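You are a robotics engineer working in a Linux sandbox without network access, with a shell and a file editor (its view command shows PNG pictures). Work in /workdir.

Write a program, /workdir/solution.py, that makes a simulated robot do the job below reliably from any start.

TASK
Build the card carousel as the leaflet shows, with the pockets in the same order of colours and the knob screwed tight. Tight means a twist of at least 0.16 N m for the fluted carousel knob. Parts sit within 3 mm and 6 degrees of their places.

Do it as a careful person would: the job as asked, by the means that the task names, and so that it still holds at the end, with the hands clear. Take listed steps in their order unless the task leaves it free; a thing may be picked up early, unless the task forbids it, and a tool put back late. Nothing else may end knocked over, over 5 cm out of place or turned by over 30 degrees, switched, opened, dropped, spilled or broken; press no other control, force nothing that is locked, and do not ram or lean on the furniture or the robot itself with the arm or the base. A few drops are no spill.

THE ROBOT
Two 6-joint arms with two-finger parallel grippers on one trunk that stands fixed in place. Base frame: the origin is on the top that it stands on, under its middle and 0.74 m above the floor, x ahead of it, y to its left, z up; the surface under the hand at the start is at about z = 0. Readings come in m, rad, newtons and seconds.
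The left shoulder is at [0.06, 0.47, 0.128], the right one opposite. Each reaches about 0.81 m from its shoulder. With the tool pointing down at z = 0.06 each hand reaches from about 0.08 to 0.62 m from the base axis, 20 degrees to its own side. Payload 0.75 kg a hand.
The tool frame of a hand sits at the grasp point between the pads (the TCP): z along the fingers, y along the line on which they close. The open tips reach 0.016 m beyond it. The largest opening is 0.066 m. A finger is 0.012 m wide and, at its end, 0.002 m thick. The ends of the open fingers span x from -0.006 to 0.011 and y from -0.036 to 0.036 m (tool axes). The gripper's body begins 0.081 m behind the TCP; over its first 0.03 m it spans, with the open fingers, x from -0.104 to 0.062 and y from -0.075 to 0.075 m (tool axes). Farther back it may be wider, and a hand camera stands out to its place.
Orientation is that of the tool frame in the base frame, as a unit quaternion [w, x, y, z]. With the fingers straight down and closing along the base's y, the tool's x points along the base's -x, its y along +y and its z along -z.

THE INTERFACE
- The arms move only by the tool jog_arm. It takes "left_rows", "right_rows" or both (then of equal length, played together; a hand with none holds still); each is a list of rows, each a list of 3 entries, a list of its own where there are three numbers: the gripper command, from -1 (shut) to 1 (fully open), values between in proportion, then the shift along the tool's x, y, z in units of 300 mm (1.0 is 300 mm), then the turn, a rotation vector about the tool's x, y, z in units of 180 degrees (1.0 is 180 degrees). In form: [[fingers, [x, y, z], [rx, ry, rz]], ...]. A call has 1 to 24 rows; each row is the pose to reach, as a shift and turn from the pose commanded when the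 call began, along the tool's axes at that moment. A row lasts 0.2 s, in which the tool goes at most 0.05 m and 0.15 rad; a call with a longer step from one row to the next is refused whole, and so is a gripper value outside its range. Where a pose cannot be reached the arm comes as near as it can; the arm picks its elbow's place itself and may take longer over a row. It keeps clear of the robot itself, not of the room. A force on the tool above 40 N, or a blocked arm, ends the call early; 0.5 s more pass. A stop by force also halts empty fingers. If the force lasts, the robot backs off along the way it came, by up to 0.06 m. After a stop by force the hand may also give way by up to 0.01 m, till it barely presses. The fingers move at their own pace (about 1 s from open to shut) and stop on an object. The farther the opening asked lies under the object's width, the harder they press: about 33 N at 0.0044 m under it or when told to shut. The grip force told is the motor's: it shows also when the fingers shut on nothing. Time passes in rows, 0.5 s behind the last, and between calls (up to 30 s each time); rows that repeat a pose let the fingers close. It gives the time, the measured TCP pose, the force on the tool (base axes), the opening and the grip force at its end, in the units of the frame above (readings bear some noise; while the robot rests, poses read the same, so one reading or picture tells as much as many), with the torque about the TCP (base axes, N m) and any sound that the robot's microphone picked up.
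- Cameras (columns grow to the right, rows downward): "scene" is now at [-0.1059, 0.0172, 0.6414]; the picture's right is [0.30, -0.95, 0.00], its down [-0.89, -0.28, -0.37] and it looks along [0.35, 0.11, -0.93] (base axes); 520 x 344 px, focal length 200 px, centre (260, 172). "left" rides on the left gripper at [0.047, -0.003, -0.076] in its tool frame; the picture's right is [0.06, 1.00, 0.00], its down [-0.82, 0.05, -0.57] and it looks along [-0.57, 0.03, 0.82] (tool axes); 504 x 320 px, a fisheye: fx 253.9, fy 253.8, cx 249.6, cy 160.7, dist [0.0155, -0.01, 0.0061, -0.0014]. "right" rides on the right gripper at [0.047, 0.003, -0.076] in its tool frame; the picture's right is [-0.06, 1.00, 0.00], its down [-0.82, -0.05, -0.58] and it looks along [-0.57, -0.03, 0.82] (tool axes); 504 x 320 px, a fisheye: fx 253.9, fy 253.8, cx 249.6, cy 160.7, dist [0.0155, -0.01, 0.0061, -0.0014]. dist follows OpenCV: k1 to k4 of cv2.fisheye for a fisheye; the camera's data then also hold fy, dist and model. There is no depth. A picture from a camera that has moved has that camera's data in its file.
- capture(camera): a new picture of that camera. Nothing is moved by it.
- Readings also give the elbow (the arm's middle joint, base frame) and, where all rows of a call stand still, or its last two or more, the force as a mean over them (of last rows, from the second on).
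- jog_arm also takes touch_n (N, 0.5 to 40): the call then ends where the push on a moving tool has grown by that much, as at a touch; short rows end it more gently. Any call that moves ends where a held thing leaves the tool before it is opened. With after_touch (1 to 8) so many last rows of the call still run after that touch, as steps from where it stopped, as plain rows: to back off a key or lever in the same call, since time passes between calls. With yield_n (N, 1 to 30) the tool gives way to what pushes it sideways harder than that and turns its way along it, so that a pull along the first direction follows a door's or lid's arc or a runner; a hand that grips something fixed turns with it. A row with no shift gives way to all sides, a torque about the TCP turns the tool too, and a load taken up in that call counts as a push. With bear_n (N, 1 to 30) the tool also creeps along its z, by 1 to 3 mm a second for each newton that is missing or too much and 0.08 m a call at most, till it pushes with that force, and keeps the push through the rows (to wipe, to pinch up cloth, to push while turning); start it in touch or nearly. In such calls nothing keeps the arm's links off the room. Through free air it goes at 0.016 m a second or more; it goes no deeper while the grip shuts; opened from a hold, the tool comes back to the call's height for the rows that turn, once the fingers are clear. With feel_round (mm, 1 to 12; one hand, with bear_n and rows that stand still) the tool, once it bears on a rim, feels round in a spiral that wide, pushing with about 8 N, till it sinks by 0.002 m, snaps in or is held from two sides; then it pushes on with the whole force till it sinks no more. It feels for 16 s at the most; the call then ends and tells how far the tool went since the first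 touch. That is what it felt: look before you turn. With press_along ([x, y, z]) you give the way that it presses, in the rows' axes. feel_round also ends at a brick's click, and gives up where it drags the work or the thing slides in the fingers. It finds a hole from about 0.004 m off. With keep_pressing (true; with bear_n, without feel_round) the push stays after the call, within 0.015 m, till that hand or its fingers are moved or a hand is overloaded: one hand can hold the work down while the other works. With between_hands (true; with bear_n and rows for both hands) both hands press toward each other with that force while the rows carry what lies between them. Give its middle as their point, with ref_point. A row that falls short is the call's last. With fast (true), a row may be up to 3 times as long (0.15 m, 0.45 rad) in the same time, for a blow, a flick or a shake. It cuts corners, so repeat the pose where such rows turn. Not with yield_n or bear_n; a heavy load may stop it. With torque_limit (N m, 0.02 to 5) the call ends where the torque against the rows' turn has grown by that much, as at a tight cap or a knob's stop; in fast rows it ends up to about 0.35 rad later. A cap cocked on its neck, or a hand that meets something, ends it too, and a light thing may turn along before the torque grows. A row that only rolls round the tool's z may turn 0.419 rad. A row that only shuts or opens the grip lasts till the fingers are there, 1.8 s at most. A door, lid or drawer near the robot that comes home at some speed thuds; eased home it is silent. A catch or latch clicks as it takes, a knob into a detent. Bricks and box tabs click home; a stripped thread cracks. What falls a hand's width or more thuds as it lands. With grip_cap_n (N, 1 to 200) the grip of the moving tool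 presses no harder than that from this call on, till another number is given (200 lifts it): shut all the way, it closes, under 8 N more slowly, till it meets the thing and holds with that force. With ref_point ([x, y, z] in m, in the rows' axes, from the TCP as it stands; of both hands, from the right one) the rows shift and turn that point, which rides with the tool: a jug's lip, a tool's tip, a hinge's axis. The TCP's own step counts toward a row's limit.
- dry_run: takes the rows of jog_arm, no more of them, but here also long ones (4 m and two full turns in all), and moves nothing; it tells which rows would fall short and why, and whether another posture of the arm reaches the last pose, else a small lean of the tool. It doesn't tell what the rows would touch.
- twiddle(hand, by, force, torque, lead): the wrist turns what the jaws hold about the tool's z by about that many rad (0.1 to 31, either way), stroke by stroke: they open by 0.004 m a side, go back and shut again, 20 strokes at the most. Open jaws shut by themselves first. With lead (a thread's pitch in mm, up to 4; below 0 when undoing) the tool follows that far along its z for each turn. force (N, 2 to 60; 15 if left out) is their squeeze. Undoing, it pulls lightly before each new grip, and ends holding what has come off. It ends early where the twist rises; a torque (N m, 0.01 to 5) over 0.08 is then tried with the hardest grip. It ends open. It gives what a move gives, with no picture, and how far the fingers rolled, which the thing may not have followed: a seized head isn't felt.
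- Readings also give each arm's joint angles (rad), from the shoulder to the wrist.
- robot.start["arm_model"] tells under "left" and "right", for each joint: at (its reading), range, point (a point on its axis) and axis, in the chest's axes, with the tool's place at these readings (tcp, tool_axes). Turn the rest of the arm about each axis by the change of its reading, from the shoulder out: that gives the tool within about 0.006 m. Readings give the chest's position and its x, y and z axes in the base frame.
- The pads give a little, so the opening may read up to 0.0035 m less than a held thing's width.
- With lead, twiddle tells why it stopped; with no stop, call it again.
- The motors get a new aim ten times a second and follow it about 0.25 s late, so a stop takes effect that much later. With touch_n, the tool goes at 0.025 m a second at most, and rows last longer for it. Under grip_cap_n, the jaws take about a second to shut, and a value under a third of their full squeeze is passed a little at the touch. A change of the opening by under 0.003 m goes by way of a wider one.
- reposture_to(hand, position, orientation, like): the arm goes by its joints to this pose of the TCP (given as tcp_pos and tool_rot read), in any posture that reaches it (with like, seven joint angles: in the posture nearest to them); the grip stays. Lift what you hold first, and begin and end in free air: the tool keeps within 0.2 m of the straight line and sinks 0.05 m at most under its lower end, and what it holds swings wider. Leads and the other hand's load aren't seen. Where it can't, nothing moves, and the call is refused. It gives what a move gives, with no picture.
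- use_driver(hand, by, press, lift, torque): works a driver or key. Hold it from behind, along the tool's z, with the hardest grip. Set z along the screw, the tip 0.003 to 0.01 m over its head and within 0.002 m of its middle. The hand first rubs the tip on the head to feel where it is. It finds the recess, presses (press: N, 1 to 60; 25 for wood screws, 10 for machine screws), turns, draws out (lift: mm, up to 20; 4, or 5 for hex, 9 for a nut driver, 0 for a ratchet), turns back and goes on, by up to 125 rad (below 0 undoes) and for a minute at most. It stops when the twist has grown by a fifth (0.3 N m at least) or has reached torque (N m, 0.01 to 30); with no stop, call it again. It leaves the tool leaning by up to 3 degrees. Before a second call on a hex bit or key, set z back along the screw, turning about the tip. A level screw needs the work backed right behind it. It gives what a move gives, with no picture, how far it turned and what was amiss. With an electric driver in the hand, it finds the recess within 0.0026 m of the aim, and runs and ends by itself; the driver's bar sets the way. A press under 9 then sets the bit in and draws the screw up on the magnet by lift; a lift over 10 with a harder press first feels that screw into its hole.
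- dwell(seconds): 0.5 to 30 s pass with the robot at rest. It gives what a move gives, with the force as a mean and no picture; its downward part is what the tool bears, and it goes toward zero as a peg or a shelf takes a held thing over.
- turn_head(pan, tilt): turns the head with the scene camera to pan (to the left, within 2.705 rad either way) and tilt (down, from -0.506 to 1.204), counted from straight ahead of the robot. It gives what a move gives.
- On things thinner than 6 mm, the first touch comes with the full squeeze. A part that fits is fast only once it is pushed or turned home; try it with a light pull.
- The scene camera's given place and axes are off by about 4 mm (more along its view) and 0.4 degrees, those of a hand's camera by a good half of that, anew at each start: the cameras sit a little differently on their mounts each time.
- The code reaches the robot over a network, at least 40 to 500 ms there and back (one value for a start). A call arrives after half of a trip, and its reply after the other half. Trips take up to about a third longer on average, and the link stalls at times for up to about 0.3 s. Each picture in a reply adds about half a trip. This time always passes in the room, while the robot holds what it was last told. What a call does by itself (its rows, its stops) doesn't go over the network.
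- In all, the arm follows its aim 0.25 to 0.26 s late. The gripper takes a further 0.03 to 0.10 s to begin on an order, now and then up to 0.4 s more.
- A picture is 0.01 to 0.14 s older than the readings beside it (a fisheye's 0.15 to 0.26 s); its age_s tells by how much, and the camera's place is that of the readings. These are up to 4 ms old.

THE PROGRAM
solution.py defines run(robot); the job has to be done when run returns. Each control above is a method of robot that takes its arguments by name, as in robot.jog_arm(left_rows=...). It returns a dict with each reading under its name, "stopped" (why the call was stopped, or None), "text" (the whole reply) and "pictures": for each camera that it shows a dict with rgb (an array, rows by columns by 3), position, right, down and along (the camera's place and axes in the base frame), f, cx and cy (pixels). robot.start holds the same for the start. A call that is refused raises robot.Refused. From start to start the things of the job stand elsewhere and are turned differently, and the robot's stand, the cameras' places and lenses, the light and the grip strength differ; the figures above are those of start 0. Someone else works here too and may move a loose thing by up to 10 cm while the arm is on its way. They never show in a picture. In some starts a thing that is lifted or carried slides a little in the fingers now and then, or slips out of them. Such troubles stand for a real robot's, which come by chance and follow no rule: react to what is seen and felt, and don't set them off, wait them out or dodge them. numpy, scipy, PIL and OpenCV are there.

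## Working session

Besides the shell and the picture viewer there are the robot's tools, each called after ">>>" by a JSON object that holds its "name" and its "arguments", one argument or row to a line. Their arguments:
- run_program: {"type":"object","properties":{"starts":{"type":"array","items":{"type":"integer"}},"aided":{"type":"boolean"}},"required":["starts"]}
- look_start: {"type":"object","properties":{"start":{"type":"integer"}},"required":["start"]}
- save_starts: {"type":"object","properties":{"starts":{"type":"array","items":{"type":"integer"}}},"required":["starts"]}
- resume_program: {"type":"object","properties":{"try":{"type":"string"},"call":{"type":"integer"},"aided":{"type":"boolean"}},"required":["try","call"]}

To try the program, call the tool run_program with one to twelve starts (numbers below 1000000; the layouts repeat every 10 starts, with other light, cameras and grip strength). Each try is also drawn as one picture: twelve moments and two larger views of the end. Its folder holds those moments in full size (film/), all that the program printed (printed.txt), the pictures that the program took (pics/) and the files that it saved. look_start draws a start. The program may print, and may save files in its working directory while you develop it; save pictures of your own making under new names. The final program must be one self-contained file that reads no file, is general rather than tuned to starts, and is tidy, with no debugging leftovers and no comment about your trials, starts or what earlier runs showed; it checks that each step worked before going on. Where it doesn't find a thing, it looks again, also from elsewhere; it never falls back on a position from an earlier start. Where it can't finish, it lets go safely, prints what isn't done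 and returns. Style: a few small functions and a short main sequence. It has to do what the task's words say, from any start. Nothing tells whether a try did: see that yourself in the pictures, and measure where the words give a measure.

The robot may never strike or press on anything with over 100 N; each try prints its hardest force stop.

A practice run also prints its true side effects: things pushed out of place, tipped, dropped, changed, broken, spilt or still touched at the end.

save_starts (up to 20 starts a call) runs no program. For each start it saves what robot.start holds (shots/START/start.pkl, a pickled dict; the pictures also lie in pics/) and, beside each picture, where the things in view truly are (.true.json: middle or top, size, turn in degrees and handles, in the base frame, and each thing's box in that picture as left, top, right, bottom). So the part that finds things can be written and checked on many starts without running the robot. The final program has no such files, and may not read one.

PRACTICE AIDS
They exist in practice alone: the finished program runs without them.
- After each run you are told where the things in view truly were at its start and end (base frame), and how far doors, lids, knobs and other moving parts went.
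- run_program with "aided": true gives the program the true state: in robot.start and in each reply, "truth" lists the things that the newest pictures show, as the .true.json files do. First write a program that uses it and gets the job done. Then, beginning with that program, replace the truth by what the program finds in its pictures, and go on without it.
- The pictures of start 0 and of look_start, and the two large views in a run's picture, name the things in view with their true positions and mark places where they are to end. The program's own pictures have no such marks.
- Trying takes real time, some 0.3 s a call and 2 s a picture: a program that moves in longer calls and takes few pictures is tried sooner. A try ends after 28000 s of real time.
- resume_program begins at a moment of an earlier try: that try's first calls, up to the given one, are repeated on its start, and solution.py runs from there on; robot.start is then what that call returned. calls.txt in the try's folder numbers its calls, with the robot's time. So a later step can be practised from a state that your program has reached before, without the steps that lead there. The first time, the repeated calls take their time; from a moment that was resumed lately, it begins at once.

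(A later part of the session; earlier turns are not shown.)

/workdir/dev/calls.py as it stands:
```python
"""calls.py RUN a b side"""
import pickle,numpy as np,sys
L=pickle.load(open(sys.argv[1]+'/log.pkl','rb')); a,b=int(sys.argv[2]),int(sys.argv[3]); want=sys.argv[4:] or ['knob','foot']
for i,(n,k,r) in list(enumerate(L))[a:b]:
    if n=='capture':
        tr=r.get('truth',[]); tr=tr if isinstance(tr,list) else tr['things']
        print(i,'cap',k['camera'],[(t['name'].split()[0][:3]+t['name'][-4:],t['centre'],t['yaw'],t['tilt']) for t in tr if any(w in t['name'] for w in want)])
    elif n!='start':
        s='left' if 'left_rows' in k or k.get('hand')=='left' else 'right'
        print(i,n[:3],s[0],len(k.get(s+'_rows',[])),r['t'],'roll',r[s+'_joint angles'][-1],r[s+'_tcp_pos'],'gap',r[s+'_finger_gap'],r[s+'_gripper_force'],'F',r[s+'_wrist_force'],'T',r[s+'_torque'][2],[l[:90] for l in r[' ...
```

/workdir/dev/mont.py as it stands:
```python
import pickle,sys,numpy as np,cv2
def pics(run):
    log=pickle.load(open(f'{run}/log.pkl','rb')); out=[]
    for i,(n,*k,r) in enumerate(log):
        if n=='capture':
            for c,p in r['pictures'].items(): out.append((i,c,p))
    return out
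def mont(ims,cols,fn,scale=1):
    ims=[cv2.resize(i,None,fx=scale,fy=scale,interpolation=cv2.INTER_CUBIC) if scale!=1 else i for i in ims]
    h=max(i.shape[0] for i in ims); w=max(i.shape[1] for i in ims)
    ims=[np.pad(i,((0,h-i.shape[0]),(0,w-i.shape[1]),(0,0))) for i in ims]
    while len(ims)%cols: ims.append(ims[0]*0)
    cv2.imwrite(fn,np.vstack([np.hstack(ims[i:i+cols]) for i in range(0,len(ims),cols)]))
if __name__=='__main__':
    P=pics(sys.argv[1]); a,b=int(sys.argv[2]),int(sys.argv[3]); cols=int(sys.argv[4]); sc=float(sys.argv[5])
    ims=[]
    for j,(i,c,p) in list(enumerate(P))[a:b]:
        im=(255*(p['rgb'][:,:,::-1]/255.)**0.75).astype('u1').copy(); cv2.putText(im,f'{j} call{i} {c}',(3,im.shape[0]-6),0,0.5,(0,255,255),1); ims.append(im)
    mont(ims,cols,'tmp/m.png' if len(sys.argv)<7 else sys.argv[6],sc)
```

>>> {"name": "run_program", "arguments": {
  "starts": [20,21,22,23,24,25,26,27,28,29,16,17],
  "aided": true
}}

```text
start 20: the program ran to its end; ended at 928 s after 494 calls; force stops 0; side effects: none; picture: runs/026_start20/film.png
truly, at the start (base frame, m): carousel foot middle [0.239, -0.035, 0.057], turned -19.0 degrees; white thrust ring middle [0.168, -0.173, 0.004], turned 40.0 degrees; grey carousel hub middle [0.053, 0.266, 0.035], turned 79.0 degrees; red card pocket middle [0.066, -0.099, 0.025], turned 84.0 degrees; yellow card pocket middle [0.196, 0.356, 0.025], turned -125.0 degrees; blue card pocket middle [0.204, 0.102, 0.025], turned 163.0 degrees; green card pocket middle [0.17, -0.274, 0.025], turned 120.0 degrees; fluted carousel knob middle [0.048, -0.229, 0.014], turned 28.0 degrees; leaflet middle [0.46, 0.045, 0.133], turned -87.0 degrees
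truly, at the end (base frame, m): carousel foot middle [0.188, -0.027, 0.057], turned -33.0 degrees; white thrust ring middle [0.188, -0.027, 0.026], turned -3.0 degrees; grey carousel hub middle [0.188, -0.027, 0.066], turned 31.0 degrees; red card pocket middle [0.219, -0.078, 0.064], turned 31.0 degrees; yellow card pocket middle [0.239, 0.003, 0.064], turned 121.0 degrees; blue card pocket middle [0.157, 0.023, 0.064], turned -150.0 degrees; green card pocket middle [0.137, -0.059, 0.064], turned -57.0 degrees; fluted carousel knob middle [0.188, -0.027, 0.115], turned -3.0 degrees
done True

start 21: the program ran to its end; ended at 757 s after 437 calls; force stops 0; side effects: none; picture: runs/026_start21/film.png
truly, at the start (base frame, m): carousel foot middle [0.122, 0.093, 0.057], turned 92.0 degrees; white thrust ring middle [0.157, 0.222, 0.004], turned -164.0 degrees; grey carousel hub middle [0.214, -0.126, 0.035], turned 9.0 degrees; red card pocket middle [0.247, 0.214, 0.025], turned -101.0 degrees; yellow card pocket middle [0.242, -0.281, 0.025], turned 43.0 degrees; blue card pocket middle [0.06, -0.167, 0.025], turned 40.0 degrees; green card pocket middle [0.196, 0.341, 0.025], turned 168.0 degrees; fluted carousel knob middle [0.095, 0.223, 0.014], turned 138.0 degrees
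truly, at the end (base frame, m): carousel foot middle [0.181, 0.022, 0.057], turned 31.0 degrees; white thrust ring middle [0.181, 0.022, 0.026], turned 112.0 degrees; grey carousel hub middle [0.181, 0.022, 0.066], turned -18.0 degrees; red card pocket middle [0.2, 0.078, 0.064], turned 162.0 degrees; yellow card pocket middle [0.125, 0.04, 0.064], turned -109.0 degrees; blue card pocket middle [0.163, -0.035, 0.064], turned -18.0 degrees; green card pocket middle [0.238, 0.003, 0.064], turned 74.0 degrees; fluted carousel knob middle [0.181, 0.022, 0.115], turned 79.0 degrees
done True

start 22: the program ran to its end; ended at 860 s after 489 calls; force stops 0; side effects: none; picture: runs/026_start22/film.png
truly, at the start (base frame, m): carousel foot middle [0.164, -0.053, 0.057], turned -43.0 degrees; white thrust ring middle [0.29, -0.251, 0.004], turned -36.0 degrees; grey carousel hub middle [0.063, 0.257, 0.035], turned 176.0 degrees; red card pocket middle [0.078, -0.238, 0.025], turned 122.0 degrees; yellow card pocket middle [0.261, 0.379, 0.025], turned 161.0 degrees; blue card pocket middle [0.151, 0.124, 0.025], turned 130.0 degrees; green card pocket middle [0.134, -0.345, 0.025], turned -165.0 degrees; fluted carousel knob middle [-0.017, -0.253, 0.014], turned 155.0 degrees; leaflet middle [0.48, -0.005, 0.133], turned -99.0 degrees
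truly, at the end (base frame, m): carousel foot middle [0.24, 0.003, 0.057], turned -65.0 degrees; white thrust ring middle [0.24, 0.004, 0.026], turned -88.0 degrees; grey carousel hub middle [0.24, 0.003, 0.066], turned 97.0 degrees; red card pocket middle [0.248, -0.056, 0.064], turned 8.0 degrees; yellow card pocket middle [0.299, 0.011, 0.064], turned 97.0 degrees; blue card pocket middle [0.233, 0.062, 0.064], turned -174.0 degrees; green card pocket middle [0.182, -0.004, 0.064], turned -83.0 degrees; fluted carousel knob middle [0.24, 0.003, 0.115], turned 86.0 degrees
done True

start 23: the program ran to its end; ended at 906 s after 545 calls; force stops 0; side effects: none; picture: runs/026_start23/film.png
truly, at the start (base frame, m): carousel foot middle [0.186, 0.058, 0.057], turned -10.0 degrees; white thrust ring middle [0.204, -0.337, 0.004], turned -40.0 degrees; grey carousel hub middle [0.064, 0.304, 0.035], turned -61.0 degrees; red card pocket middle [0.202, -0.136, 0.025], turned 105.0 degrees; yellow card pocket middle [0.191, 0.298, 0.025], turned -92.0 degrees; blue card pocket middle [0.348, 0.278, 0.025], turned -90.0 degrees; green card pocket middle [0.057, -0.328, 0.025], turned -167.0 degrees; fluted carousel knob middle [0.05, -0.117, 0.014], turned -1.0 degrees
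truly, at the end (base frame, m): carousel foot middle [0.187, 0.017, 0.057], turned -40.0 degrees; white thrust ring middle [0.188, 0.017, 0.026], turned -68.0 degrees; grey carousel hub middle [0.187, 0.017, 0.066], turned -76.0 degrees; red card pocket middle [0.201, -0.04, 0.064], turned 14.0 degrees; yellow card pocket middle [0.245, 0.032, 0.064], turned 103.0 degrees; blue card pocket middle [0.173, 0.075, 0.064], turned -167.0 degrees; green card pocket middle [0.129, 0.003, 0.064], turned -76.0 degrees; fluted carousel knob middle [0.187, 0.017, 0.115], turned -26.0 degrees
TROUBLE 36 the ring is not where it was
TROUBLE 120 the hub has turned in the fingers
done True

start 24: the program ran to its end; ended at 804 s after 507 calls; force stops 0; side effects: none; picture: runs/026_start24/film.png
truly, at the start (base frame, m): carousel foot middle [0.145, -0.052, 0.057], turned 87.0 degrees; white thrust ring middle [0.314, 0.082, 0.004], turned -176.0 degrees; grey carousel hub middle [0.111, 0.271, 0.035], turned 161.0 degrees; red card pocket middle [0.308, -0.099, 0.025], turned -103.0 degrees; yellow card pocket middle [0.211, 0.089, 0.025], turned 25.0 degrees; blue card pocket middle [0.36, 0.321, 0.025], turned -72.0 degrees; green card pocket middle [0.097, -0.25, 0.025], turned -97.0 degrees; fluted carousel knob middle [0.009, -0.302, 0.014], turned -68.0 degrees; leaflet middle [0.487, -0.009, 0.133], turned -101.0 degrees
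truly, at the end (base frame, m): carousel foot middle [0.173, 0.0, 0.057], turned 65.0 degrees; white thrust ring middle [0.172, -0.001, 0.026], turned 64.0 degrees; grey carousel hub middle [0.173, 0.0, 0.066], turned 118.0 degrees; red card pocket middle [0.202, -0.053, 0.064], turned 28.0 degrees; yellow card pocket middle [0.225, 0.028, 0.064], turned 118.0 degrees; blue card pocket middle [0.145, 0.052, 0.064], turned -152.0 degrees; green card pocket middle [0.121, -0.028, 0.064], turned -61.0 degrees; fluted carousel knob middle [0.173, 0.0, 0.115], turned -111.0 degrees
TROUBLE 17 the yellow is not where it was
done True

start 25: the program ran to its end; ended at 1007 s after 511 calls; force stops 0; side effects: none; picture: runs/026_start25/film.png
truly, at the start (base frame, m): carousel foot middle [0.21, 0.004, 0.057], turned -179.0 degrees; white thrust ring middle [0.242, -0.209, 0.004], turned 31.0 degrees; grey carousel hub middle [0.006, 0.154, 0.035], turned 143.0 degrees; red card pocket middle [0.098, -0.263, 0.025], turned -155.0 degrees; yellow card pocket middle [0.232, 0.374, 0.025], turned -24.0 degrees; blue card pocket middle [0.176, 0.174, 0.025], turned -107.0 degrees; green card pocket middle [0.155, -0.139, 0.025], turned 146.0 degrees; fluted carousel knob middle [0.036, -0.096, 0.014], turned -9.0 degrees
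truly, at the end (base frame, m): carousel foot middle [0.213, 0.0, 0.057], turned 157.0 degrees; white thrust ring middle [0.214, 0.0, 0.026], turned -15.0 degrees; grey carousel hub middle [0.213, 0.0, 0.066], turned 109.0 degrees; red card pocket middle [0.233, -0.056, 0.064], turned 19.0 degrees; yellow card pocket middle [0.269, 0.019, 0.064], turned 109.0 degrees; blue card pocket middle [0.193, 0.056, 0.064], turned -161.0 degrees; green card pocket middle [0.157, -0.02, 0.064], turned -70.0 degrees; fluted carousel knob middle [0.213, 0.0, 0.115], turned 78.0 degrees; leaflet middle [0.429, -0.102, 0.133], turned -89.0 degrees
TROUBLE 55 the hub is not where it was
TROUBLE 107 the hub has not gone on
TROUBLE 163 the hub has not gone on
done True

start 26: the program ran to its end; ended at 925 s after 478 calls; force stops 0; side effects: none; picture: runs/026_start26/film.png
truly, at the start (base frame, m): carousel foot middle [0.129, 0.009, 0.057], turned -87.0 degrees; white thrust ring middle [-0.011, -0.168, 0.004], turned -157.0 degrees; grey carousel hub middle [0.032, 0.243, 0.035], turned 37.0 degrees; red card pocket middle [0.138, -0.152, 0.025], turned -77.0 degrees; yellow card pocket middle [0.315, 0.365, 0.025], turned 93.0 degrees; blue card pocket middle [0.203, 0.296, 0.025], turned 91.0 degrees; green card pocket middle [0.212, -0.28, 0.025], turned 149.0 degrees; fluted carousel knob middle [0.028, -0.26, 0.014], turned 39.0 degrees; leaflet middle [0.407, 0.011, 0.133], turned -83.0 degrees
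truly, at the end (base frame, m): carousel foot middle [0.184, 0.009, 0.057], turned -156.0 degrees; white thrust ring middle [0.184, 0.008, 0.026], turned 161.0 degrees; grey carousel hub middle [0.184, 0.009, 0.066], turned -23.0 degrees; red card pocket middle [0.161, -0.046, 0.064], turned -24.0 degrees; yellow card pocket middle [0.239, -0.014, 0.064], turned 68.0 degrees; blue card pocket middle [0.207, 0.064, 0.064], turned 157.0 degrees; green card pocket middle [0.129, 0.031, 0.064], turned -113.0 degrees; fluted carousel knob middle [0.184, 0.009, 0.115], turned -77.0 degrees
TROUBLE 140 the green is not where it was
done True

start 27: the program ran to its end; ended at 790 s after 490 calls; force stops 0; side effects: none; picture: runs/026_start27/film.png
truly, at the start (base frame, m): carousel foot middle [0.193, -0.016, 0.057], turned -26.0 degrees; white thrust ring middle [0.08, -0.296, 0.004], turned -155.0 degrees; grey carousel hub middle [0.072, 0.272, 0.035], turned 53.0 degrees; red card pocket middle [0.029, -0.132, 0.025], turned -29.0 degrees; yellow card pocket middle [0.261, 0.291, 0.025], turned -34.0 degrees; blue card pocket middle [0.267, 0.174, 0.025], turned -60.0 degrees; green card pocket middle [0.262, -0.344, 0.025], turned -168.0 degrees; fluted carousel knob middle [0.188, -0.204, 0.014], turned 7.0 degrees; leaflet middle [0.446, -0.046, 0.133], turned -95.0 degrees
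truly, at the end (base frame, m): carousel foot middle [0.197, -0.016, 0.057], turned -56.0 degrees; white thrust ring middle [0.197, -0.016, 0.026], turned 158.0 degrees; grey carousel hub middle [0.198, -0.016, 0.066], turned 16.0 degrees; red card pocket middle [0.214, -0.073, 0.064], turned 17.0 degrees; yellow card pocket middle [0.254, 0.001, 0.064], turned 106.0 degrees; blue card pocket middle [0.181, 0.042, 0.064], turned -163.0 degrees; green card pocket middle [0.141, -0.033, 0.064], turned -74.0 degrees; fluted carousel knob middle [0.197, -0.016, 0.115], turned -7.0 degrees
TROUBLE 74 the hub has not gone on
TROUBLE 90 the hub is not where it was
done True

start 28: the program ran to its end; ended at 831 s after 479 calls; force stops 0; side effects: none; picture: runs/026_start28/film.png
truly, at the start (base frame, m): carousel foot middle [0.15, -0.042, 0.057], turned 70.0 degrees; white thrust ring middle [-0.056, 0.24, 0.004], turned 49.0 degrees; grey carousel hub middle [0.216, -0.272, 0.035], turned -15.0 degrees; red card pocket middle [0.205, 0.177, 0.025], turned -170.0 degrees; yellow card pocket middle [0.076, -0.315, 0.025], turned -106.0 degrees; blue card pocket middle [-0.006, -0.24, 0.025], turned -80.0 degrees; green card pocket middle [0.278, 0.325, 0.025], turned 94.0 degrees; fluted carousel knob middle [0.011, 0.162, 0.014], turned -154.0 degrees
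truly, at the end (base frame, m): carousel foot middle [0.18, -0.01, 0.057], turned 59.0 degrees; white thrust ring middle [0.18, -0.011, 0.026], turned 81.0 degrees; grey carousel hub middle [0.18, -0.011, 0.066], turned 35.0 degrees; red card pocket middle [0.147, 0.038, 0.064], turned -147.0 degrees; yellow card pocket middle [0.132, -0.045, 0.064], turned -55.0 degrees; blue card pocket middle [0.214, -0.06, 0.064], turned 34.0 degrees; green card pocket middle [0.229, 0.023, 0.064], turned 125.0 degrees; fluted carousel knob middle [0.18, -0.01, 0.115], turned 38.0 degrees
TROUBLE 194 the right arm fell short: stopped in row 5 (right hand): the held thing left the tool; the commanded pose is now the measured one
done True

start 29: the program ran to its end; ended at 789 s after 440 calls; force stops 0; side effects: none; picture: runs/026_start29/film.png
truly, at the start (base frame, m): carousel foot middle [0.106, -0.137, 0.057], turned 173.0 degrees; white thrust ring middle [0.178, -0.342, 0.004], turned -123.0 degrees; grey carousel hub middle [0.203, 0.11, 0.035], turned 54.0 degrees; red card pocket middle [0.25, -0.256, 0.025], turned -18.0 degrees; yellow card pocket middle [0.284, 0.291, 0.025], turned -6.0 degrees; blue card pocket middle [0.252, -0.112, 0.025], turned 168.0 degrees; green card pocket middle [0.056, -0.291, 0.025], turned 90.0 degrees; fluted carousel knob middle [-0.016, -0.178, 0.014], turned -38.0 degrees; leaflet middle [0.454, -0.096, 0.133], turned -94.0 degrees
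truly, at the end (base frame, m): carousel foot middle [0.174, 0.013, 0.057], turned 164.0 degrees; white thrust ring middle [0.175, 0.013, 0.026], turned -92.0 degrees; grey carousel hub middle [0.174, 0.013, 0.066], turned 32.0 degrees; red card pocket middle [0.225, 0.045, 0.064], turned 123.0 degrees; yellow card pocket middle [0.142, 0.064, 0.064], turned -147.0 degrees; blue card pocket middle [0.124, -0.018, 0.064], turned -58.0 degrees; green card pocket middle [0.206, -0.037, 0.064], turned 33.0 degrees; fluted carousel knob middle [0.174, 0.013, 0.115], turned -74.0 degrees; leaflet middle [0.454, -0.096, 0.133], turned -94.0 degrees
TROUBLE 262 the red is not where it was
done True

start 16: the program ran to its end; ended at 857 s after 469 calls; force stops 0; side effects: none; picture: runs/026_start16/film.png
truly, at the start (base frame, m): carousel foot middle [0.129, 0.009, 0.057], turned -87.0 degrees; white thrust ring middle [-0.011, -0.168, 0.004], turned -157.0 degrees; grey carousel hub middle [0.032, 0.243, 0.035], turned 37.0 degrees; red card pocket middle [0.138, -0.152, 0.025], turned -77.0 degrees; yellow card pocket middle [0.315, 0.365, 0.025], turned 93.0 degrees; blue card pocket middle [0.203, 0.296, 0.025], turned 91.0 degrees; green card pocket middle [0.212, -0.28, 0.025], turned 149.0 degrees; fluted carousel knob middle [0.028, -0.26, 0.014], turned 39.0 degrees; leaflet middle [0.407, 0.011, 0.133], turned -83.0 degrees
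truly, at the end (base frame, m): carousel foot middle [0.181, 0.016, 0.057], turned -138.0 degrees; white thrust ring middle [0.182, 0.016, 0.026], turned 180.0 degrees; grey carousel hub middle [0.182, 0.017, 0.066], turned -5.0 degrees; red card pocket middle [0.176, -0.042, 0.064], turned -5.0 degrees; yellow card pocket middle [0.241, 0.011, 0.064], turned 83.0 degrees; blue card pocket middle [0.187, 0.076, 0.064], turned 174.0 degrees; green card pocket middle [0.122, 0.022, 0.064], turned -95.0 degrees; fluted carousel knob middle [0.181, 0.016, 0.115], turned -41.0 degrees
TROUBLE 383 the foot is not where it was
done True

start 17: the program ran to its end; ended at 825 s after 506 calls; force stops 0; side effects: none; picture: runs/026_start17/film.png
truly, at the start (base frame, m): carousel foot middle [0.193, -0.016, 0.057], turned -26.0 degrees; white thrust ring middle [0.08, -0.296, 0.004], turned -155.0 degrees; grey carousel hub middle [0.072, 0.272, 0.035], turned 53.0 degrees; red card pocket middle [0.029, -0.132, 0.025], turned -29.0 degrees; yellow card pocket middle [0.261, 0.291, 0.025], turned -34.0 degrees; blue card pocket middle [0.267, 0.174, 0.025], turned -60.0 degrees; green card pocket middle [0.263, -0.344, 0.025], turned -167.0 degrees; fluted carousel knob middle [0.188, -0.204, 0.014], turned 7.0 degrees; leaflet middle [0.446, -0.046, 0.133], turned -95.0 degrees
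truly, at the end (base frame, m): carousel foot middle [0.201, -0.017, 0.057], turned -68.0 degrees; white thrust ring middle [0.201, -0.017, 0.026], turned 166.0 degrees; grey carousel hub middle [0.201, -0.017, 0.066], turned 6.0 degrees; red card pocket middle [0.207, -0.076, 0.064], turned 4.0 degrees; yellow card pocket middle [0.26, -0.01, 0.064], turned 97.0 degrees; blue card pocket middle [0.194, 0.042, 0.064], turned -173.0 degrees; green card pocket middle [0.142, -0.023, 0.064], turned -84.0 degrees; fluted carousel knob middle [0.201, -0.017, 0.115], turned -15.0 degrees
TROUBLE 96 the hub has turned in the fingers
done True
```

```bash
cd /workdir; for s in 23 25 27 17; do echo "### $s"; awk '/^== hub/{p=1} /^== green/{p=0} p' runs/026_start$s/notes.txt | cut -c1-150; done; grep -c . runs/026_start28/calls.txt; grep -B6 -A8 TROUBLE runs/026_start28/notes.txt runs/026_start16/notes.txt | cut -c1-200 | sed 's/^runs.026_//'
```

```text
### 23
== hub 103
gap 0.0231 [-0.4 -0.6  0.5 -0.6  2.1  0.1]
  hold 0.6 [ 1.6  1.7 -0.5  1.7 -1.3 -0.1]
  hold 0.27 [ 3.8  3.9 -1.1  2.6 -2.3 -0.7]
TROUBLE 120 the hub has turned in the fingers
carousel 6 0.95
== hub 129
gap 0.0231 [-0.4 -0.  -0.  -1.7 -0.5  2.2]
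  hold 0.57 [ 0.5 -0.3 -0.2  0.2  0.2 -0.3]
  hold 0.72 [ 0.6 -0.2 -0.3  0.2  0.1 -0.3]
post 0.57 [57. 46. 20. 21.] [ 0.4 -0.1 -0. ] 0.4
  hold 0.7 [ 0.6 -0.3 -0.1  0.1 -0.  -0.4]
post 0.71 [20. 30. 38. 71.] [ 0.3 -0.1  0. ] 1.0
  hold 0.68 [ 0.6 -0.2 -0.1  0.2 -0.  -0.4]
post 0.0 [] [0. 0. 0.] 0.0
lined up [ 1.5 -0.9  6.1] [-0.3 -0.4  0.2]
  hold 0.68 [ 0.5 -0.2 -0.1  0.2  0.1 -0.4]
post 0.0 [] [ 0.  0. -0.] 0.0
lined up [ 0.2 -0.5  5.4] [-0.1 -0.3  0.1]
lags [0.1] 0.1
  hold 0.66 [ 0.6 -0.3 -0.3  0.2  0.  -0.4]
post 0.0 [] [ 0.  0. -0.] 0.0
stage [-0.9  0.7 -5.6]
lags [-0.  -0.2 -0.1  0.3  0.9] 0.9
left 0.65 [ 0.4 -0.2  1.2 -0.7 -7.1 -4.2]
carousel 6 0.9
### 25
== hub 48
TROUBLE 55 the hub is not where it was
carousel 6 0.96
== hub 58
gap 0.0232 [ 0.1  0.8  0.3  3.5 -0.5 -1.4]
  hold 0.82 [ 0.4 -0.5  0.1 -0.1 -0.  -0.1]
  hold 0.8 [ 0.6 -0.4  0.2  0.  -0.2 -0.2]
post 0.48 [48. 33. 39. 48.] [-2.5 -0.   0.1] 14.8
  hold 0.77 [ 0.6 -0.4  0.1  0.1 -0.2 -0.2]
post 0.59 [59. 36. 56. 37.] [-0.8 -0.2 -0.1] 7.5
  hold 0.76 [ 0.6 -0.4  0.3  0.  -0.2 -0.2]
post 0.0 [] [-0.  0. -0.] 0.0
lined up [-0.2  2.9 10. ] [-0.3 -0.3 -0. ]
  hold 0.78 [ 0.6 -0.4  0.1  0.  -0.2 -0.1]
post 0.0 [] [-0. -0. -0.] 0.0
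lined up [ 0.3 -0.9 11.1] [-0.8 -1.  -0.1]
  hold 0.77 [ 0.6 -0.4  0.1  0.  -0.2 -0.1]
post 0.0 [] [ 0. -0. -0.] 0.0
lined up [ 0.1  0.  11.6] [-0.7 -1.1 -0.1]
lags [2.1 6.7 9.8] 6.8
  hold 0.77 [ 2.4 -2.2 -0.1 -1.8 -2.1 -0.1]
post 0.0 [] [0. 0. 0.] 0.0
stage [-1.4 -0.7  1.4]
TROUBLE 107 the hub has not gone on
carousel 6 0.96
== hub 116
gap 0.0232 [ 0.1  0.4 -0.1 -1.  -3.6  5. ]
  hold 0.85 [-0.3 -0.1 -0.3  0.2  0.2 -0.4]
  hold 0.8 [-0.3 -0.2 -0.3 -0.   0.1 -0.6]
post 0.3 [31. 43. 30. 46.] [-0.2  1.4 -0.1] 6.6
  hold 0.76 [-0.3 -0.3 -0.4 -0.1 -0.  -0.6]
post 0.59 [59. 32. 43. 36.] [-0.2  0.5  0.2] 1.6
  hold 0.8 [-0.3 -0.2 -0.3 -0.   0.1 -0.5]
post 0.0 [] [-0. -0. -0.] 0.0
lined up [1.7 1.2 8.4] [-0.6 -0.   0.3]
  hold 0.79 [-0.3 -0.2 -0.2 -0.1  0.1 -0.5]
post 0.0 [] [ 0. -0.  0.] 0.0
lined up [ 0.6 -1.   9.4] [-1.   0.3  0.4]
  hold 0.79 [-0.3 -0.3 -0.3 -0.1  0.1 -0.5]
post 0.0 [] [ 0. -0.  0.] 0.0
lined up [ 0.6  0.8 10.3] [-0.7  0.4  0.3]
  hold 0.8 [-0.3 -0.3 -0.4 -0.1  0.1 -0.5]
post 0.0 [] [ 0. -0.  0.] 0.0
lined up [ 0.1 -0.1 10.8] [-0.8  0.6  0.3]
lags [10.3] 14.2
  hold 0.76 [-2.2 -2.6 -0.8 -2.6  2.  -0.3]
post 0.0 [] [ 0. -0. -0.] 0.0
stage [ 0.2 -0.7  8.6]
TROUBLE 163 the hub has not gone on
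carousel 6 0.96
== hub 172
gap 0.0232 [-0.   0.1  0.3  0.7  3.   1.9]
  hold 0.79 [ 0.2  0.2 -0.3 -0.1  0.1 -0.2]
  hold 0.8 [ 0.3  0.  -0.4 -0.2 -0.1 -0.2]
post 0.72 [45. 38. 46. 72.] [-0.9  0.4  0. ] 1.4
  hold 0.79 [ 0.3  0.1 -0.4 -0.2 -0.1 -0.3]
post 0.5 [55. 42. 50. 56.] [0.1 0.4 0.2] 1.6
  hold 0.8 [ 0.3  0.1 -0.4 -0.2 -0.  -0.2]
post 0.0 [] [-0.  0.  0.] 0.0
lined up [0.2 0.5 5.6] [-0.3 -0.1 -0. ]
lags [7.1 0.6] -2.4
  hold 0.79 [ 0.3 -0.3 -0.6 -0.6 -0.1 -0.1]
post 0.0 [] [ 0.  0. -0.] 0.0
stage [-0.9 -0.8 -8.4]
lags [2.8 4.6 4.1 4.2 3.9 4.9 7. ] 1.0
left 0.78 [  1.5   1.5   1.4  12.  -14.8  -3.3]
carousel 6 0.92
### 27
== hub 50
gap 0.0235 [-0.2 -0.   0.   1.6  1.5 -0.5]
  hold 0.81 [ 0.1 -0.   0.3 -0.1 -0.2 -0. ]
  hold 0.8 [ 0.2 -0.1  0.4 -0.1 -0.3 -0.2]
post 0.6 [46. 46. 60. 36.] [-1.9 -0.3  0. ] 11.1
  hold 0.79 [ 0.2 -0.   0.3 -0.  -0.3 -0.2]
post 0.69 [47. 62. 37. 69.] [-0.7 -0.4 -0. ] 6.3
  hold 0.79 [ 0.2 -0.   0.2  0.  -0.2 -0.2]
post 0.0 [] [ 0. -0. -0.] 0.0
lined up [0.  0.3 7.5] [-0.2 -0.3 -0.2]
lags [3.7 2.9] 0.4
  hold 0.8 [ 0.4 -0.5 -7.2  0.1  0.2 -0.4]
post 0.0 [] [0. 0. 0.] 0.0
stage [-1.2  1.   1.9]
TROUBLE 74 the hub has not gone on
carousel 6 0.98
== hub 83
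TROUBLE 90 the hub is not where it was
carousel 6 0.96
== hub 93
gap 0.0235 [ 0.4 -0.3 -1.   1.1 -5.4 -1.1]
  hold 0.83 [-1.2  1.   1.1  0.2  0.5 -0. ]
  hold 0.81 [-1.1  1.   1.   0.3  0.4 -0.2]
post 0.53 [39. 32. 53. 41.] [ 0.1 -0.  -0. ] 0.0
  hold 0.81 [-1.1  1.   1.   0.3  0.3 -0.3]
post 0.6 [60. 34. 37. 38.] [ 0.5  0.  -0.1] 3.3
  hold 0.82 [-1.1  1.   1.1  0.3  0.3 -0.2]
post 0.0 [] [-0. -0.  0.] 0.0
lined up [0.8 0.5 5.9] [-0.  -0.1 -0.1]
  hold 0.79 [-1.1  1.   1.1  0.2  0.4 -0.2]
post 0.0 [] [-0.  0.  0.] 0.0
lined up [-1.6 -0.4  6.9] [-0.1  0.1 -0.1]
  hold 0.8 [-1.1  1.   1.1  0.2  0.3 -0.2]
post 0.0 [] [ 0.  0. -0.] 0.0
lined up [ 0.3 -0.6  6.2] [-0.1 -0.2 -0.1]
lags [0.5] 0.5
  hold 0.8 [-1.1  1.   1.2  0.2  0.3 -0.2]
post 0.0 [] [-0.  0.  0.] 0.0
stage [ 0.4 -0.2 -5.6]
lags [-0.8 -1.5 -3.3 -1.8 -0.2] -0.2
left 0.77 [-0.   0.1  0.3  1.9 -3.3  2.2]
carousel 6 0.91
### 17
== hub 62
gap 0.0234 [ 0.9 -0.4  0.4 -0.8 -6.6  5.5]
  hold 0.77 [-0.7  0.4 -0.6  0.1  0.4 -0.2]
  hold 0.81 [-0.6  0.5 -0.7  0.2  0.3 -0.2]
post 0.81 [37. 55. 81. 57.] [0.5 0.3 0.1] 0.8
  hold 0.78 [-0.5  0.5 -0.5  0.1  0.2 -0.2]
post 0.64 [37. 43. 40. 64.] [ 0.1  0.  -0. ] 0.1
  hold 0.78 [-0.6  0.5 -0.5  0.2  0.3 -0.2]
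post 0.0 [] [-0. -0.  0.] 0.0
lined up [-0.1 -0.   7.2] [-0.2 -0.5 -0.1]
lags [4.5 7.2 9.  8.7] -0.0
  hold 0.32 [ 0.8 -0.3 18.7  0.6  0.5 -0.8]
TROUBLE 96 the hub has turned in the fingers
carousel 6 0.97
== hub 105
gap 0.0234 [-0.1  0.4 -0.2  1.1  2.4 -0.6]
  hold 0.75 [ 0.4 -0.3  0.4 -0.  -0.1 -0.1]
  hold 0.75 [ 0.5 -0.3  0.4  0.  -0.3 -0.2]
post 0.61 [37. 43. 61. 61.] [-0.8  0.9  0.1] 3.1
  hold 0.73 [ 0.5 -0.3  0.4 -0.  -0.3 -0.2]
post 0.73 [42. 73. 43. 40.] [ 0.2 -0.3 -0. ] 2.0
  hold 0.76 [ 0.4 -0.3  0.3 -0.  -0.2 -0.2]
post 0.0 [] [-0. -0. -0.] 0.0
lined up [ 2.  -1.2  6.1] [-0.4 -0.7 -0.2]
  hold 0.76 [ 0.4 -0.3  0.3 -0.  -0.2 -0.2]
post 0.0 [] [-0. -0. -0.] 0.0
lined up [ 0.3  0.3 10.2] [-0.2 -0.2 -0.3]
lags [0.6 1.7 1. ] -2.0
  hold 0.74 [ 0.5 -0.3  0.4 -0.1 -0.2 -0.2]
post 0.0 [] [ 0. -0.  0.] 0.0
stage [ 1.1 -0.5 -8.3]
lags [-0.4 -0.7 -3.2  0.7  0.1] 0.1
left 0.76 [-1.3  1.   0.7  1.9 -0.1  0.2]
carousel 6 0.94
479
start28/notes.txt-stage [-0.5 -0.1 -4.4]
start28/notes.txt-lags [ 0.3 -0.9] 0.5
start28/notes.txt-left 0.7 [-1.5  0.5  0.4 -5.4 16.   1.6]
start28/notes.txt-carousel 6 0.91
start28/notes.txt-== blue 180
start28/notes.txt-gap 0.0332 [ 0.2  0.4  0.   1.5 -0.6  0.6]
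start28/notes.txt:TROUBLE 194 the right arm fell short: stopped in row 5 (right hand): the held thing left the tool; the commanded pose is now the measured one
start28/notes.txt-carousel 6 0.91
start28/notes.txt-== blue 199
start28/notes.txt-gap 0.0332 [-0.7 -0.   0.2 -3.9  5.1 -0.5]
start28/notes.txt-  hold 0.68 [ 2.1  0.4 -0.7  0.5 -0.6 -0.2]
start28/notes.txt-  hold 0.73 [ 1.1  0.3  2.5  0.3 -0.3  0.1]
start28/notes.txt-  hold 0.72 [ 1.   0.3  2.6  0.3 -0.2  0.1]
start28/notes.txt-  hold 0.72 [ 0.9  0.2  2.7  0.2 -0.2  0.1]
start28/notes.txt-lined up [ 0.1 -0.2  5.2] [ 0.1  0.  -0.1]
--
start16/notes.txt-lags [1.2] 1.2
start16/notes.txt-  hold 0.43 [ 0.2 -1.2  0.7  0.  -0.5 -0.2]
start16/notes.txt-stage [ 0.2 -0.3 -5.3]
start16/notes.txt-stroke 6.5 [0, 0.06, 0.07, 0.07, 0.05] 0.0305
start16/notes.txt-stroke 5.4 [0, 0.09, 0.07, 0.05, 0.04] 0.0305
start16/notes.txt-stroke 4.3 [0, 0.08, 0.07, 0.06, 0.06] 0.0306
start16/notes.txt:TROUBLE 383 the foot is not where it was
start16/notes.txt-carousel 6 0.68
start16/notes.txt-carousel 40 0.86
start16/notes.txt-== knob 387
start16/notes.txt-stroke 3.3 [0, 0.08, 0.03, 0.06, 0.04] 0.0306
start16/notes.txt-stroke 2.2 [0, 0.02, 0.04, 0.02, 0.07] 0.0307
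start16/notes.txt-stroke 1.2 [0, 0.1, 0.06, 0.06, 0.08] 0.0306
start16/notes.txt-stroke 0.2 [0.09, 0.08, 0.03, 0.03, 0.06, 0.06, 0.22, 0.24, 0.31, 0.3, 0.34, 0.37] 0.0307
start16/notes.txt-done True
```

```bash
cd /workdir; sed -i "s/elif n!='start':/elif n not in ('start','dry_run'):/" dev/calls.py; python dev/calls.py runs/026_start25 72 108 hub foot | cut -c1-220; python dev/show.py runs/026_start25 c78,81,88,107,135,138 3 1.25 90,0,410,300; cp tmp/m.png tmp/m1.png
```

```text
72 jog l 24 159.9 roll -0.309 [0.1403, 0.2253, 0.2221] gap 0.0232 33.3 F [-1.1, 1.1, -7.5] T 0.05 
73 jog l 19 164.5 roll -0.316 [0.2142, -0.0161, 0.218] gap 0.0232 32.8 F [0.3, -1.0, -2.1] T 0.01 
74 cap left [('carfoot', [0.21, 0.004, 0.057], -179.0, 0), ('gre hub', [0.212, -0.013, 0.191], 136.0, 1)]
75 jog l 6 167.9 roll -0.304 [0.2074, -0.013, 0.1987] gap 0.0232 33.3 F [4.1, -12.4, 4.0] T -0.04 
76 cap left [('carfoot', [0.21, 0.004, 0.057], -179.0, 0), ('gre hub', [0.205, -0.01, 0.171], 136.0, 3)]
77 jog l 6 171.2 roll -0.309 [0.2059, 0.0095, 0.186] gap 0.0232 32.9 F [-1.4, 3.7, -4.7] T -0.04 
78 jog l 2 172.4 roll -0.309 [0.2058, 0.0086, 0.1861] gap 0.0232 33.2 F [3.8, -10.5, 3.3] T -0.01 
79 jog l 2 173.6 roll -0.309 [0.2057, 0.0087, 0.1859] gap 0.0232 32.7 F [3.2, -8.4, 2.8] T 0.0 
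80 jog l 2 174.8 roll -0.309 [0.2047, 0.0093, 0.1861] gap 0.0232 33.3 F [-1.2, 5.2, -5.3] T -0.03 
81 jog l 2 175.9 roll -0.309 [0.2048, 0.0089, 0.1862] gap 0.0232 33.3 F [0.7, -4.1, 0.9] T 0.01 
82 jog l 2 177.1 roll -0.309 [0.2048, 0.0089, 0.1863] gap 0.0232 33.0 F [0.9, -3.7, 0.1] T -0.01 
83 jog l 2 178.4 roll -0.309 [0.2052, 0.0089, 0.1865] gap 0.0232 33.0 F [-2.2, 7.1, -5.8] T 0.0 
84 cap left [('carfoot', [0.21, 0.004, 0.057], -179.0, 0), ('gre hub', [0.204, 0.012, 0.158], 136.0, 4)]
85 jog l 2 181.0 roll -0.309 [0.2046, 0.0086, 0.187] gap 0.0232 33.1 F [0.2, 3.5, -3.2] T -0.01 
86 jog l 2 182.2 roll -0.309 [0.2033, 0.0064, 0.1868] gap 0.0232 33.2 F [1.5, -1.5, 0.2] T -0.01 
87 jog l 2 183.4 roll -0.309 [0.2034, 0.0062, 0.1868] gap 0.0232 33.1 F [-0.6, 1.8, -2.4] T -0.03 
88 jog l 2 184.6 roll -0.309 [0.2034, 0.0063, 0.1868] gap 0.0232 33.0 F [1.9, -7.1, 2.2] T -0.02 
89 jog l 2 185.8 roll -0.309 [0.2034, 0.0077, 0.1868] gap 0.0232 33.4 F [-0.2, -0.5, -2.0] T -0.07 
90 jog l 2 186.9 roll -0.309 [0.2034, 0.0077, 0.1869] gap 0.0232 33.2 F [0.7, -0.1, -1.5] T -0.01 
91 jog l 2 188.1 roll -0.309 [0.2033, 0.0079, 0.187] gap 0.0232 32.8 F [-1.9, 5.2, -4.6] T -0.03 
92 jog l 2 189.3 roll -0.309 [0.2049, 0.007, 0.187] gap 0.0232 33.1 F [3.4, -10.8, 4.1] T -0.03 
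93 cap left [('carfoot', [0.21, 0.004, 0.057], -179.0, 0), ('gre hub', [0.203, 0.009, 0.159], 136.0, 4)]
94 jog l 2 191.5 roll -0.309 [0.2048, 0.0071, 0.1869] gap 0.0232 33.3 F [0.1, 0.8, -2.5] T 0.02 
95 jog l 2 192.7 roll -0.309 [0.2048, 0.0072, 0.1869] gap 0.0232 33.0 F [1.7, -6.0, 1.2] T 0.0 
96 jog l 2 193.9 roll -0.309 [0.2049, 0.0073, 0.1868] gap 0.0232 33.0 F [0.8, -4.9, 1.0] T 0.02 
97 jog l 2 195.1 roll -0.309 [0.2044, 0.0089, 0.187] gap 0.0232 32.8 F [-2.9, 9.7, -6.3] T 0.01 
98 jog l 2 196.3 roll -0.309 [0.2056, 0.0081, 0.1873] gap 0.0232 33.5 F [0.1, 0.4, -1.2] T 0.0 
99 jog l 2 197.4 roll -0.309 [0.2058, 0.0076, 0.1874] gap 0.0232 32.9 F [-0.9, 0.0, -1.2] T 0.03 
100 jog l 2 198.6 roll -0.309 [0.206, 0.0073, 0.1873] gap 0.0232 32.5 F [2.2, -4.9, 1.3] T -0.01 
101 jog l 2 199.8 roll -0.309 [0.2053, 0.0073, 0.1873] gap 0.0232 33.1 F [-1.2, 5.8, -5.1] T -0.03 
102 cap left [('carfoot', [0.21, 0.004, 0.057], -179.0, 0), ('gre hub', [0.203, 0.01, 0.159], 136.0, 4)]
103 jog l 5 202.9 roll -0.305 [0.2044, 0.0055, 0.1763] gap 0.0232 33.5 F [1.8, -4.5, 1.9] T 0.01 
104 jog l 4 204.5 roll -0.3 [0.2046, 0.0048, 0.1763] gap 0.0232 32.9 F [3.8, -14.5, 12.9] T 0.0 
105 jog l 5 206.3 roll -0.302 [0.2044, 0.0038, 0.1764] gap 0.0232 32.3 F [1.6, -2.8, 5.0] T -0.02 
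106 cap left [('carfoot', [0.21, 0.004, 0.057], -179.0, 0), ('gre hub', [0.203, 0.008, 0.149], 136.0, 3)]
107 jog l 24 213.0 roll 0.079 [0.0456, 0.1969, 0.2133] gap 0.0232 33.0 F [-0.5, -10.1, 4.9] T 0.01 
109 pictures
```

```bash
cd /workdir; python dev/show.py runs/026_start25 c74,76,84,106,132,134 3 1.6 110,0,400,260; cp tmp/m.png tmp/m1.png; python dev/calls.py runs/026_start25 128 165 hub foot | grep cap | cut -c1-220;  python dev/calls.py runs/026_start27 60 76 hub foot | cut -c1-220
```

```text
109 pictures
129 cap left [('carfoot', [0.21, 0.004, 0.057], -179.0, 0), ('gre hub', [0.04, 0.2, 0.065], 136.0, 0)]
132 cap left [('carfoot', [0.21, 0.004, 0.057], -179.0, 0), ('gre hub', [0.209, -0.017, 0.186], 136.0, 1)]
134 cap left [('carfoot', [0.21, 0.004, 0.057], -179.0, 0), ('gre hub', [0.212, -0.02, 0.159], 136.0, 0)]
136 cap left [('carfoot', [0.21, 0.004, 0.057], -179.0, 0), ('gre hub', [0.212, 0.002, 0.149], 136.0, 1)]
145 cap left [('carfoot', [0.21, 0.004, 0.057], -179.0, 0), ('gre hub', [0.212, 0.0, 0.15], 136.0, 1)]
154 cap left [('carfoot', [0.21, 0.004, 0.057], -179.0, 0), ('gre hub', [0.211, 0.001, 0.151], 136.0, 1)]
160 cap left [('carfoot', [0.21, 0.004, 0.057], -179.0, 0), ('gre hub', [0.212, 0.0, 0.151], 136.0, 1)]
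162 cap left [('carfoot', [0.21, 0.004, 0.057], -179.0, 0), ('gre hub', [0.212, -0.002, 0.149], 136.0, 2)]
60 jog l 4 112.7 roll 0.075 [0.0674, 0.2667, 0.0611] gap 0.0439 0.0 F [-0.5, 4.6, -1.9] T 0.03 
61 jog l 3 114.2 roll 0.075 [0.0674, 0.2665, 0.0613] gap 0.0235 22.5 F [-0.1, 3.7, -0.6] T 0.0 
62 jog l 5 115.8 roll 0.072 [0.0678, 0.265, 0.0906] gap 0.0235 22.5 F [0.5, -4.3, -1.8] T 0.01 
63 cap left [('carfoot', [0.193, -0.016, 0.057], -26.0, 0), ('gre hub', [0.073, 0.271, 0.064], 53.0, 0)]
64 jog l 24 121.9 roll -0.264 [0.1889, -0.0359, 0.2158] gap 0.0235 22.4 F [-5.9, 21.6, -11.4] T 0.0 
65 jog l 4 123.3 roll -0.264 [0.1896, -0.0366, 0.216] gap 0.0235 22.2 F [-0.7, 4.1, -3.9] T 0.0 
66 cap left [('carfoot', [0.193, -0.016, 0.057], -26.0, 0), ('gre hub', [0.193, -0.03, 0.19], 46.0, 2)]
67 jog l 5 125.9 roll -0.258 [0.1835, -0.0391, 0.1885] gap 0.0235 21.5 F [3.6, -12.4, 2.3] T -0.06 
68 cap left [('carfoot', [0.193, -0.016, 0.057], -26.0, 0), ('gre hub', [0.188, -0.033, 0.163], 45.0, 2)]
69 jog l 6 128.6 roll -0.258 [0.1814, -0.0185, 0.1808] gap 0.0235 21.6 F [1.4, -8.0, 2.6] T 0.04 
70 cap left [('carfoot', [0.193, -0.016, 0.057], -26.0, 0), ('gre hub', [0.186, -0.012, 0.155], 45.0, 3)]
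71 jog l 5 131.0 roll -0.258 [0.1811, -0.02, 0.1716] gap 0.0235 21.7 F [4.3, -16.3, 10.7] T 0.02 
72 jog l 4 132.4 roll -0.253 [0.1805, -0.017, 0.1676] gap 0.0235 21.8 F [-3.6, 16.7, -8.0] T 0.01 
73 cap left [('carfoot', [0.193, -0.016, 0.057], -26.0, 0), ('gre hub', [0.185, -0.01, 0.149], 46.0, 3)]
74 jog l 24 138.7 roll -0.035 [0.0678, 0.2339, 0.0843] gap 0.0235 22.2 F [1.2, -1.6, 5.4] T -0.01 
75 jog l 1 139.5 roll -0.035 [0.0685, 0.2339, 0.0841] gap 0.0235 22.0 F [0.0, -1.2, -0.6] T 0.03 
```

View /workdir/tmp/m1.png

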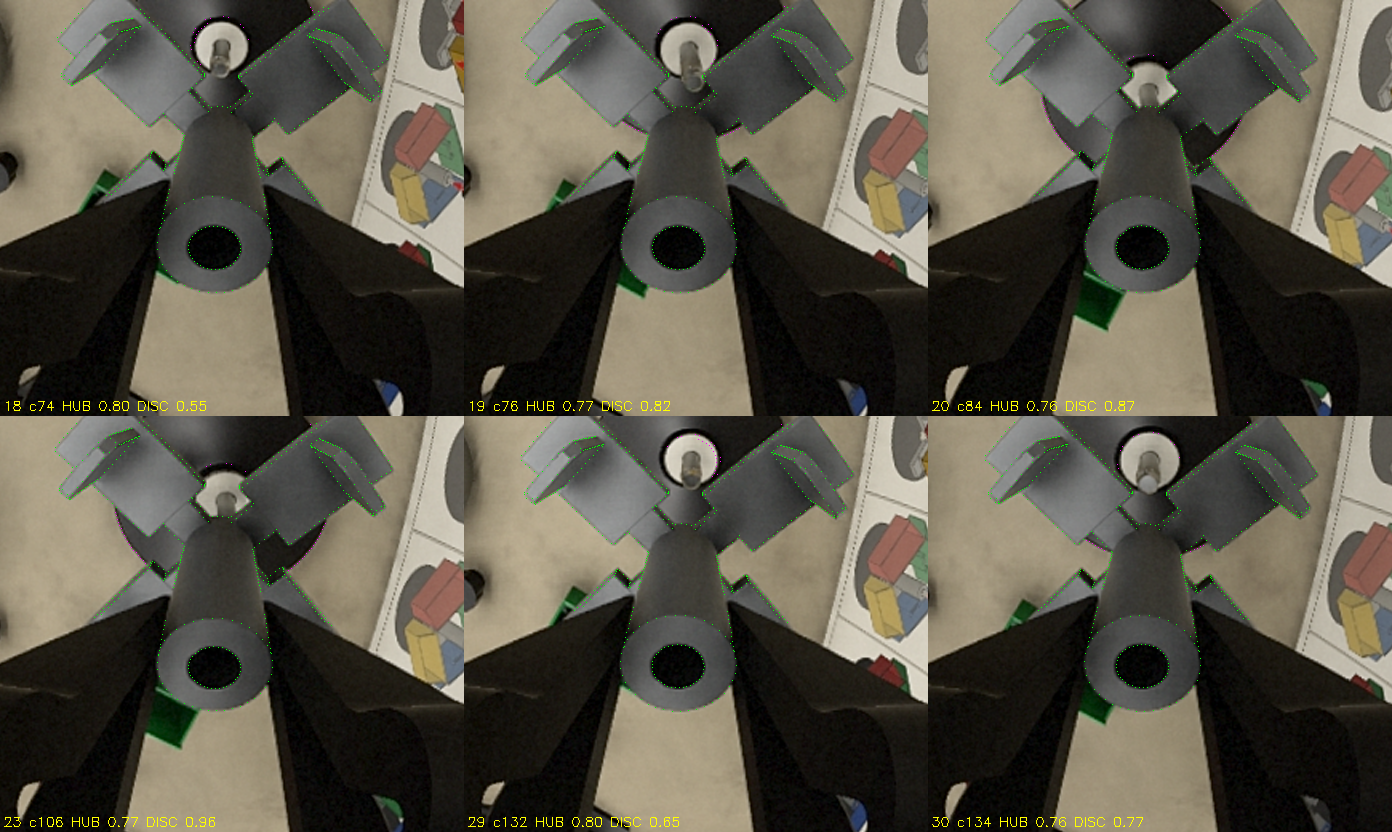

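```bash
cd /workdir; python dev/calls.py runs/026_start16 364 390 hub foot knob| grep cap | cut -c1-220;  python dev/calls.py runs/026_start23 108 130 hub foot | cut -c1-200; python dev/show.py runs/026_start23 c116,119,142,145 2 1.6 110,0,400,260; cp tmp/m.png tmp/m1.png
```

```text
369 cap right [('carfoot', [0.177, 0.016, 0.057], -101.0, 0), ('gre hub', [0.177, 0.017, 0.066], 30.0, 0), ('fluknob', [0.177, 0.016, 0.121], 21.0, 0)]
371 cap right [('carfoot', [0.177, 0.016, 0.057], -101.0, 0), ('gre hub', [0.177, 0.017, 0.066], 30.0, 0), ('fluknob', [0.177, 0.016, 0.121], 21.0, 0)]
382 cap right [('carfoot', [0.179, 0.015, 0.057], -129.0, 0), ('gre hub', [0.179, 0.016, 0.066], 3.0, 0), ('fluknob', [0.179, 0.015, 0.12], 71.0, 0)]
386 cap scene [('carfoot', [0.179, 0.015, 0.057], -129.0, 0), ('gre hub', [0.179, 0.016, 0.066], 3.0, 0), ('fluknob', [0.179, 0.015, 0.12], 71.0, 0)]
108 jog l 6 197.4 roll -0.234 [0.0585, 0.288, 0.0974] gap 0.0444 0.0 F [0.4, 3.7, -3.4] T 0.0 
109 cap left [('carfoot', [0.189, 0.02, 0.057], -10.0, 0), ('gre hub', [0.064, 0.304, 0.035], -61.0, 0)]
110 jog l 5 199.5 roll -0.237 [0.0574, 0.2877, 0.0656] gap 0.0444 0.0 F [1.5, 3.1, -2.5] T -0.02 
111 cap left [('carfoot', [0.189, 0.02, 0.057], -10.0, 0), ('gre hub', [0.064, 0.304, 0.035], -61.0, 0)]
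112 jog l 4 201.3 roll -0.237 [0.0574, 0.2873, 0.0618] gap 0.0444 0.1 F [-0.8, 3.6, -3.9] T 0.03 
113 jog l 4 202.7 roll -0.237 [0.0575, 0.2887, 0.0608] gap 0.0444 0.0 F [0.9, 1.4, -4.5] T 0.02 
114 jog l 3 204.3 roll -0.237 [0.0575, 0.2885, 0.061] gap 0.0231 33.0 F [-0.1, 0.7, -1.1] T 0.02 
115 jog l 5 205.9 roll -0.234 [0.058, 0.2891, 0.0898] gap 0.0231 33.7 F [-1.2, 2.8, -7.4] T -0.02 
116 cap left [('carfoot', [0.189, 0.02, 0.057], -10.0, 0), ('gre hub', [0.063, 0.304, 0.064], -61.0, 2)]
117 jog l 24 212.2 roll -0.26 [0.1909, -0.0165, 0.2125] gap 0.0231 33.4 F [-5.4, 20.7, -9.4] T -0.01 
118 jog l 3 213.4 roll -0.26 [0.191, -0.0155, 0.2152] gap 0.0231 32.8 F [-3.9, 14.5, -10.0] T -0.04 
119 cap left [('carfoot', [0.189, 0.02, 0.057], -10.0, 0), ('gre hub', [0.196, -0.002, 0.193], -45.0, 7)]
120 jog l 24 219.6 roll 0.037 [0.0538, 0.2372, 0.0891] gap 0.0231 33.0 F [-0.3, -1.3, 5.5] T 0.03 
121 jog l 1 220.4 roll 0.037 [0.0539, 0.2373, 0.089] gap 0.0231 33.5 F [0.7, 0.7, -3.7] T 0.02 
122 jog l 5 222.0 roll 0.038 [0.0531, 0.2366, 0.0637] gap 0.0231 32.3 F [-0.9, 3.5, -2.4] T -0.01 
123 jog l 4 223.4 roll 0.038 [0.0528, 0.2366, 0.06] gap 0.0231 33.1 F [0.9, 4.5, 1.1] T 0.01 
124 jog l 3 224.8 roll 0.038 [0.0528, 0.2356, 0.0598] gap 0.035 0.0 F [0.8, -1.9, 1.8] T 0.07 
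125 jog l 5 226.4 roll 0.037 [0.0531, 0.2353, 0.0906] gap 0.035 0.0 F [0.2, -1.4, -0.5] T 0.02 
126 jog l 24 231.8 roll 0.007 [0.317, 0.387, 0.2485] gap 0.035 0.1 F [-7.6, 2.7, -8.2] T -0.03 
127 jog l 9 234.2 roll 0.0 [0.33, 0.4734, 0.2577] gap 0.035 0.1 F [-4.1, -0.5, -5.9] T -0.04 
128 cap scene [('carfoot', [0.189, 0.02, 0.057], -10.0, 0), ('gre hub', [0.059, 0.253, 0.035], -46.0, 0)]
106 pictures
```

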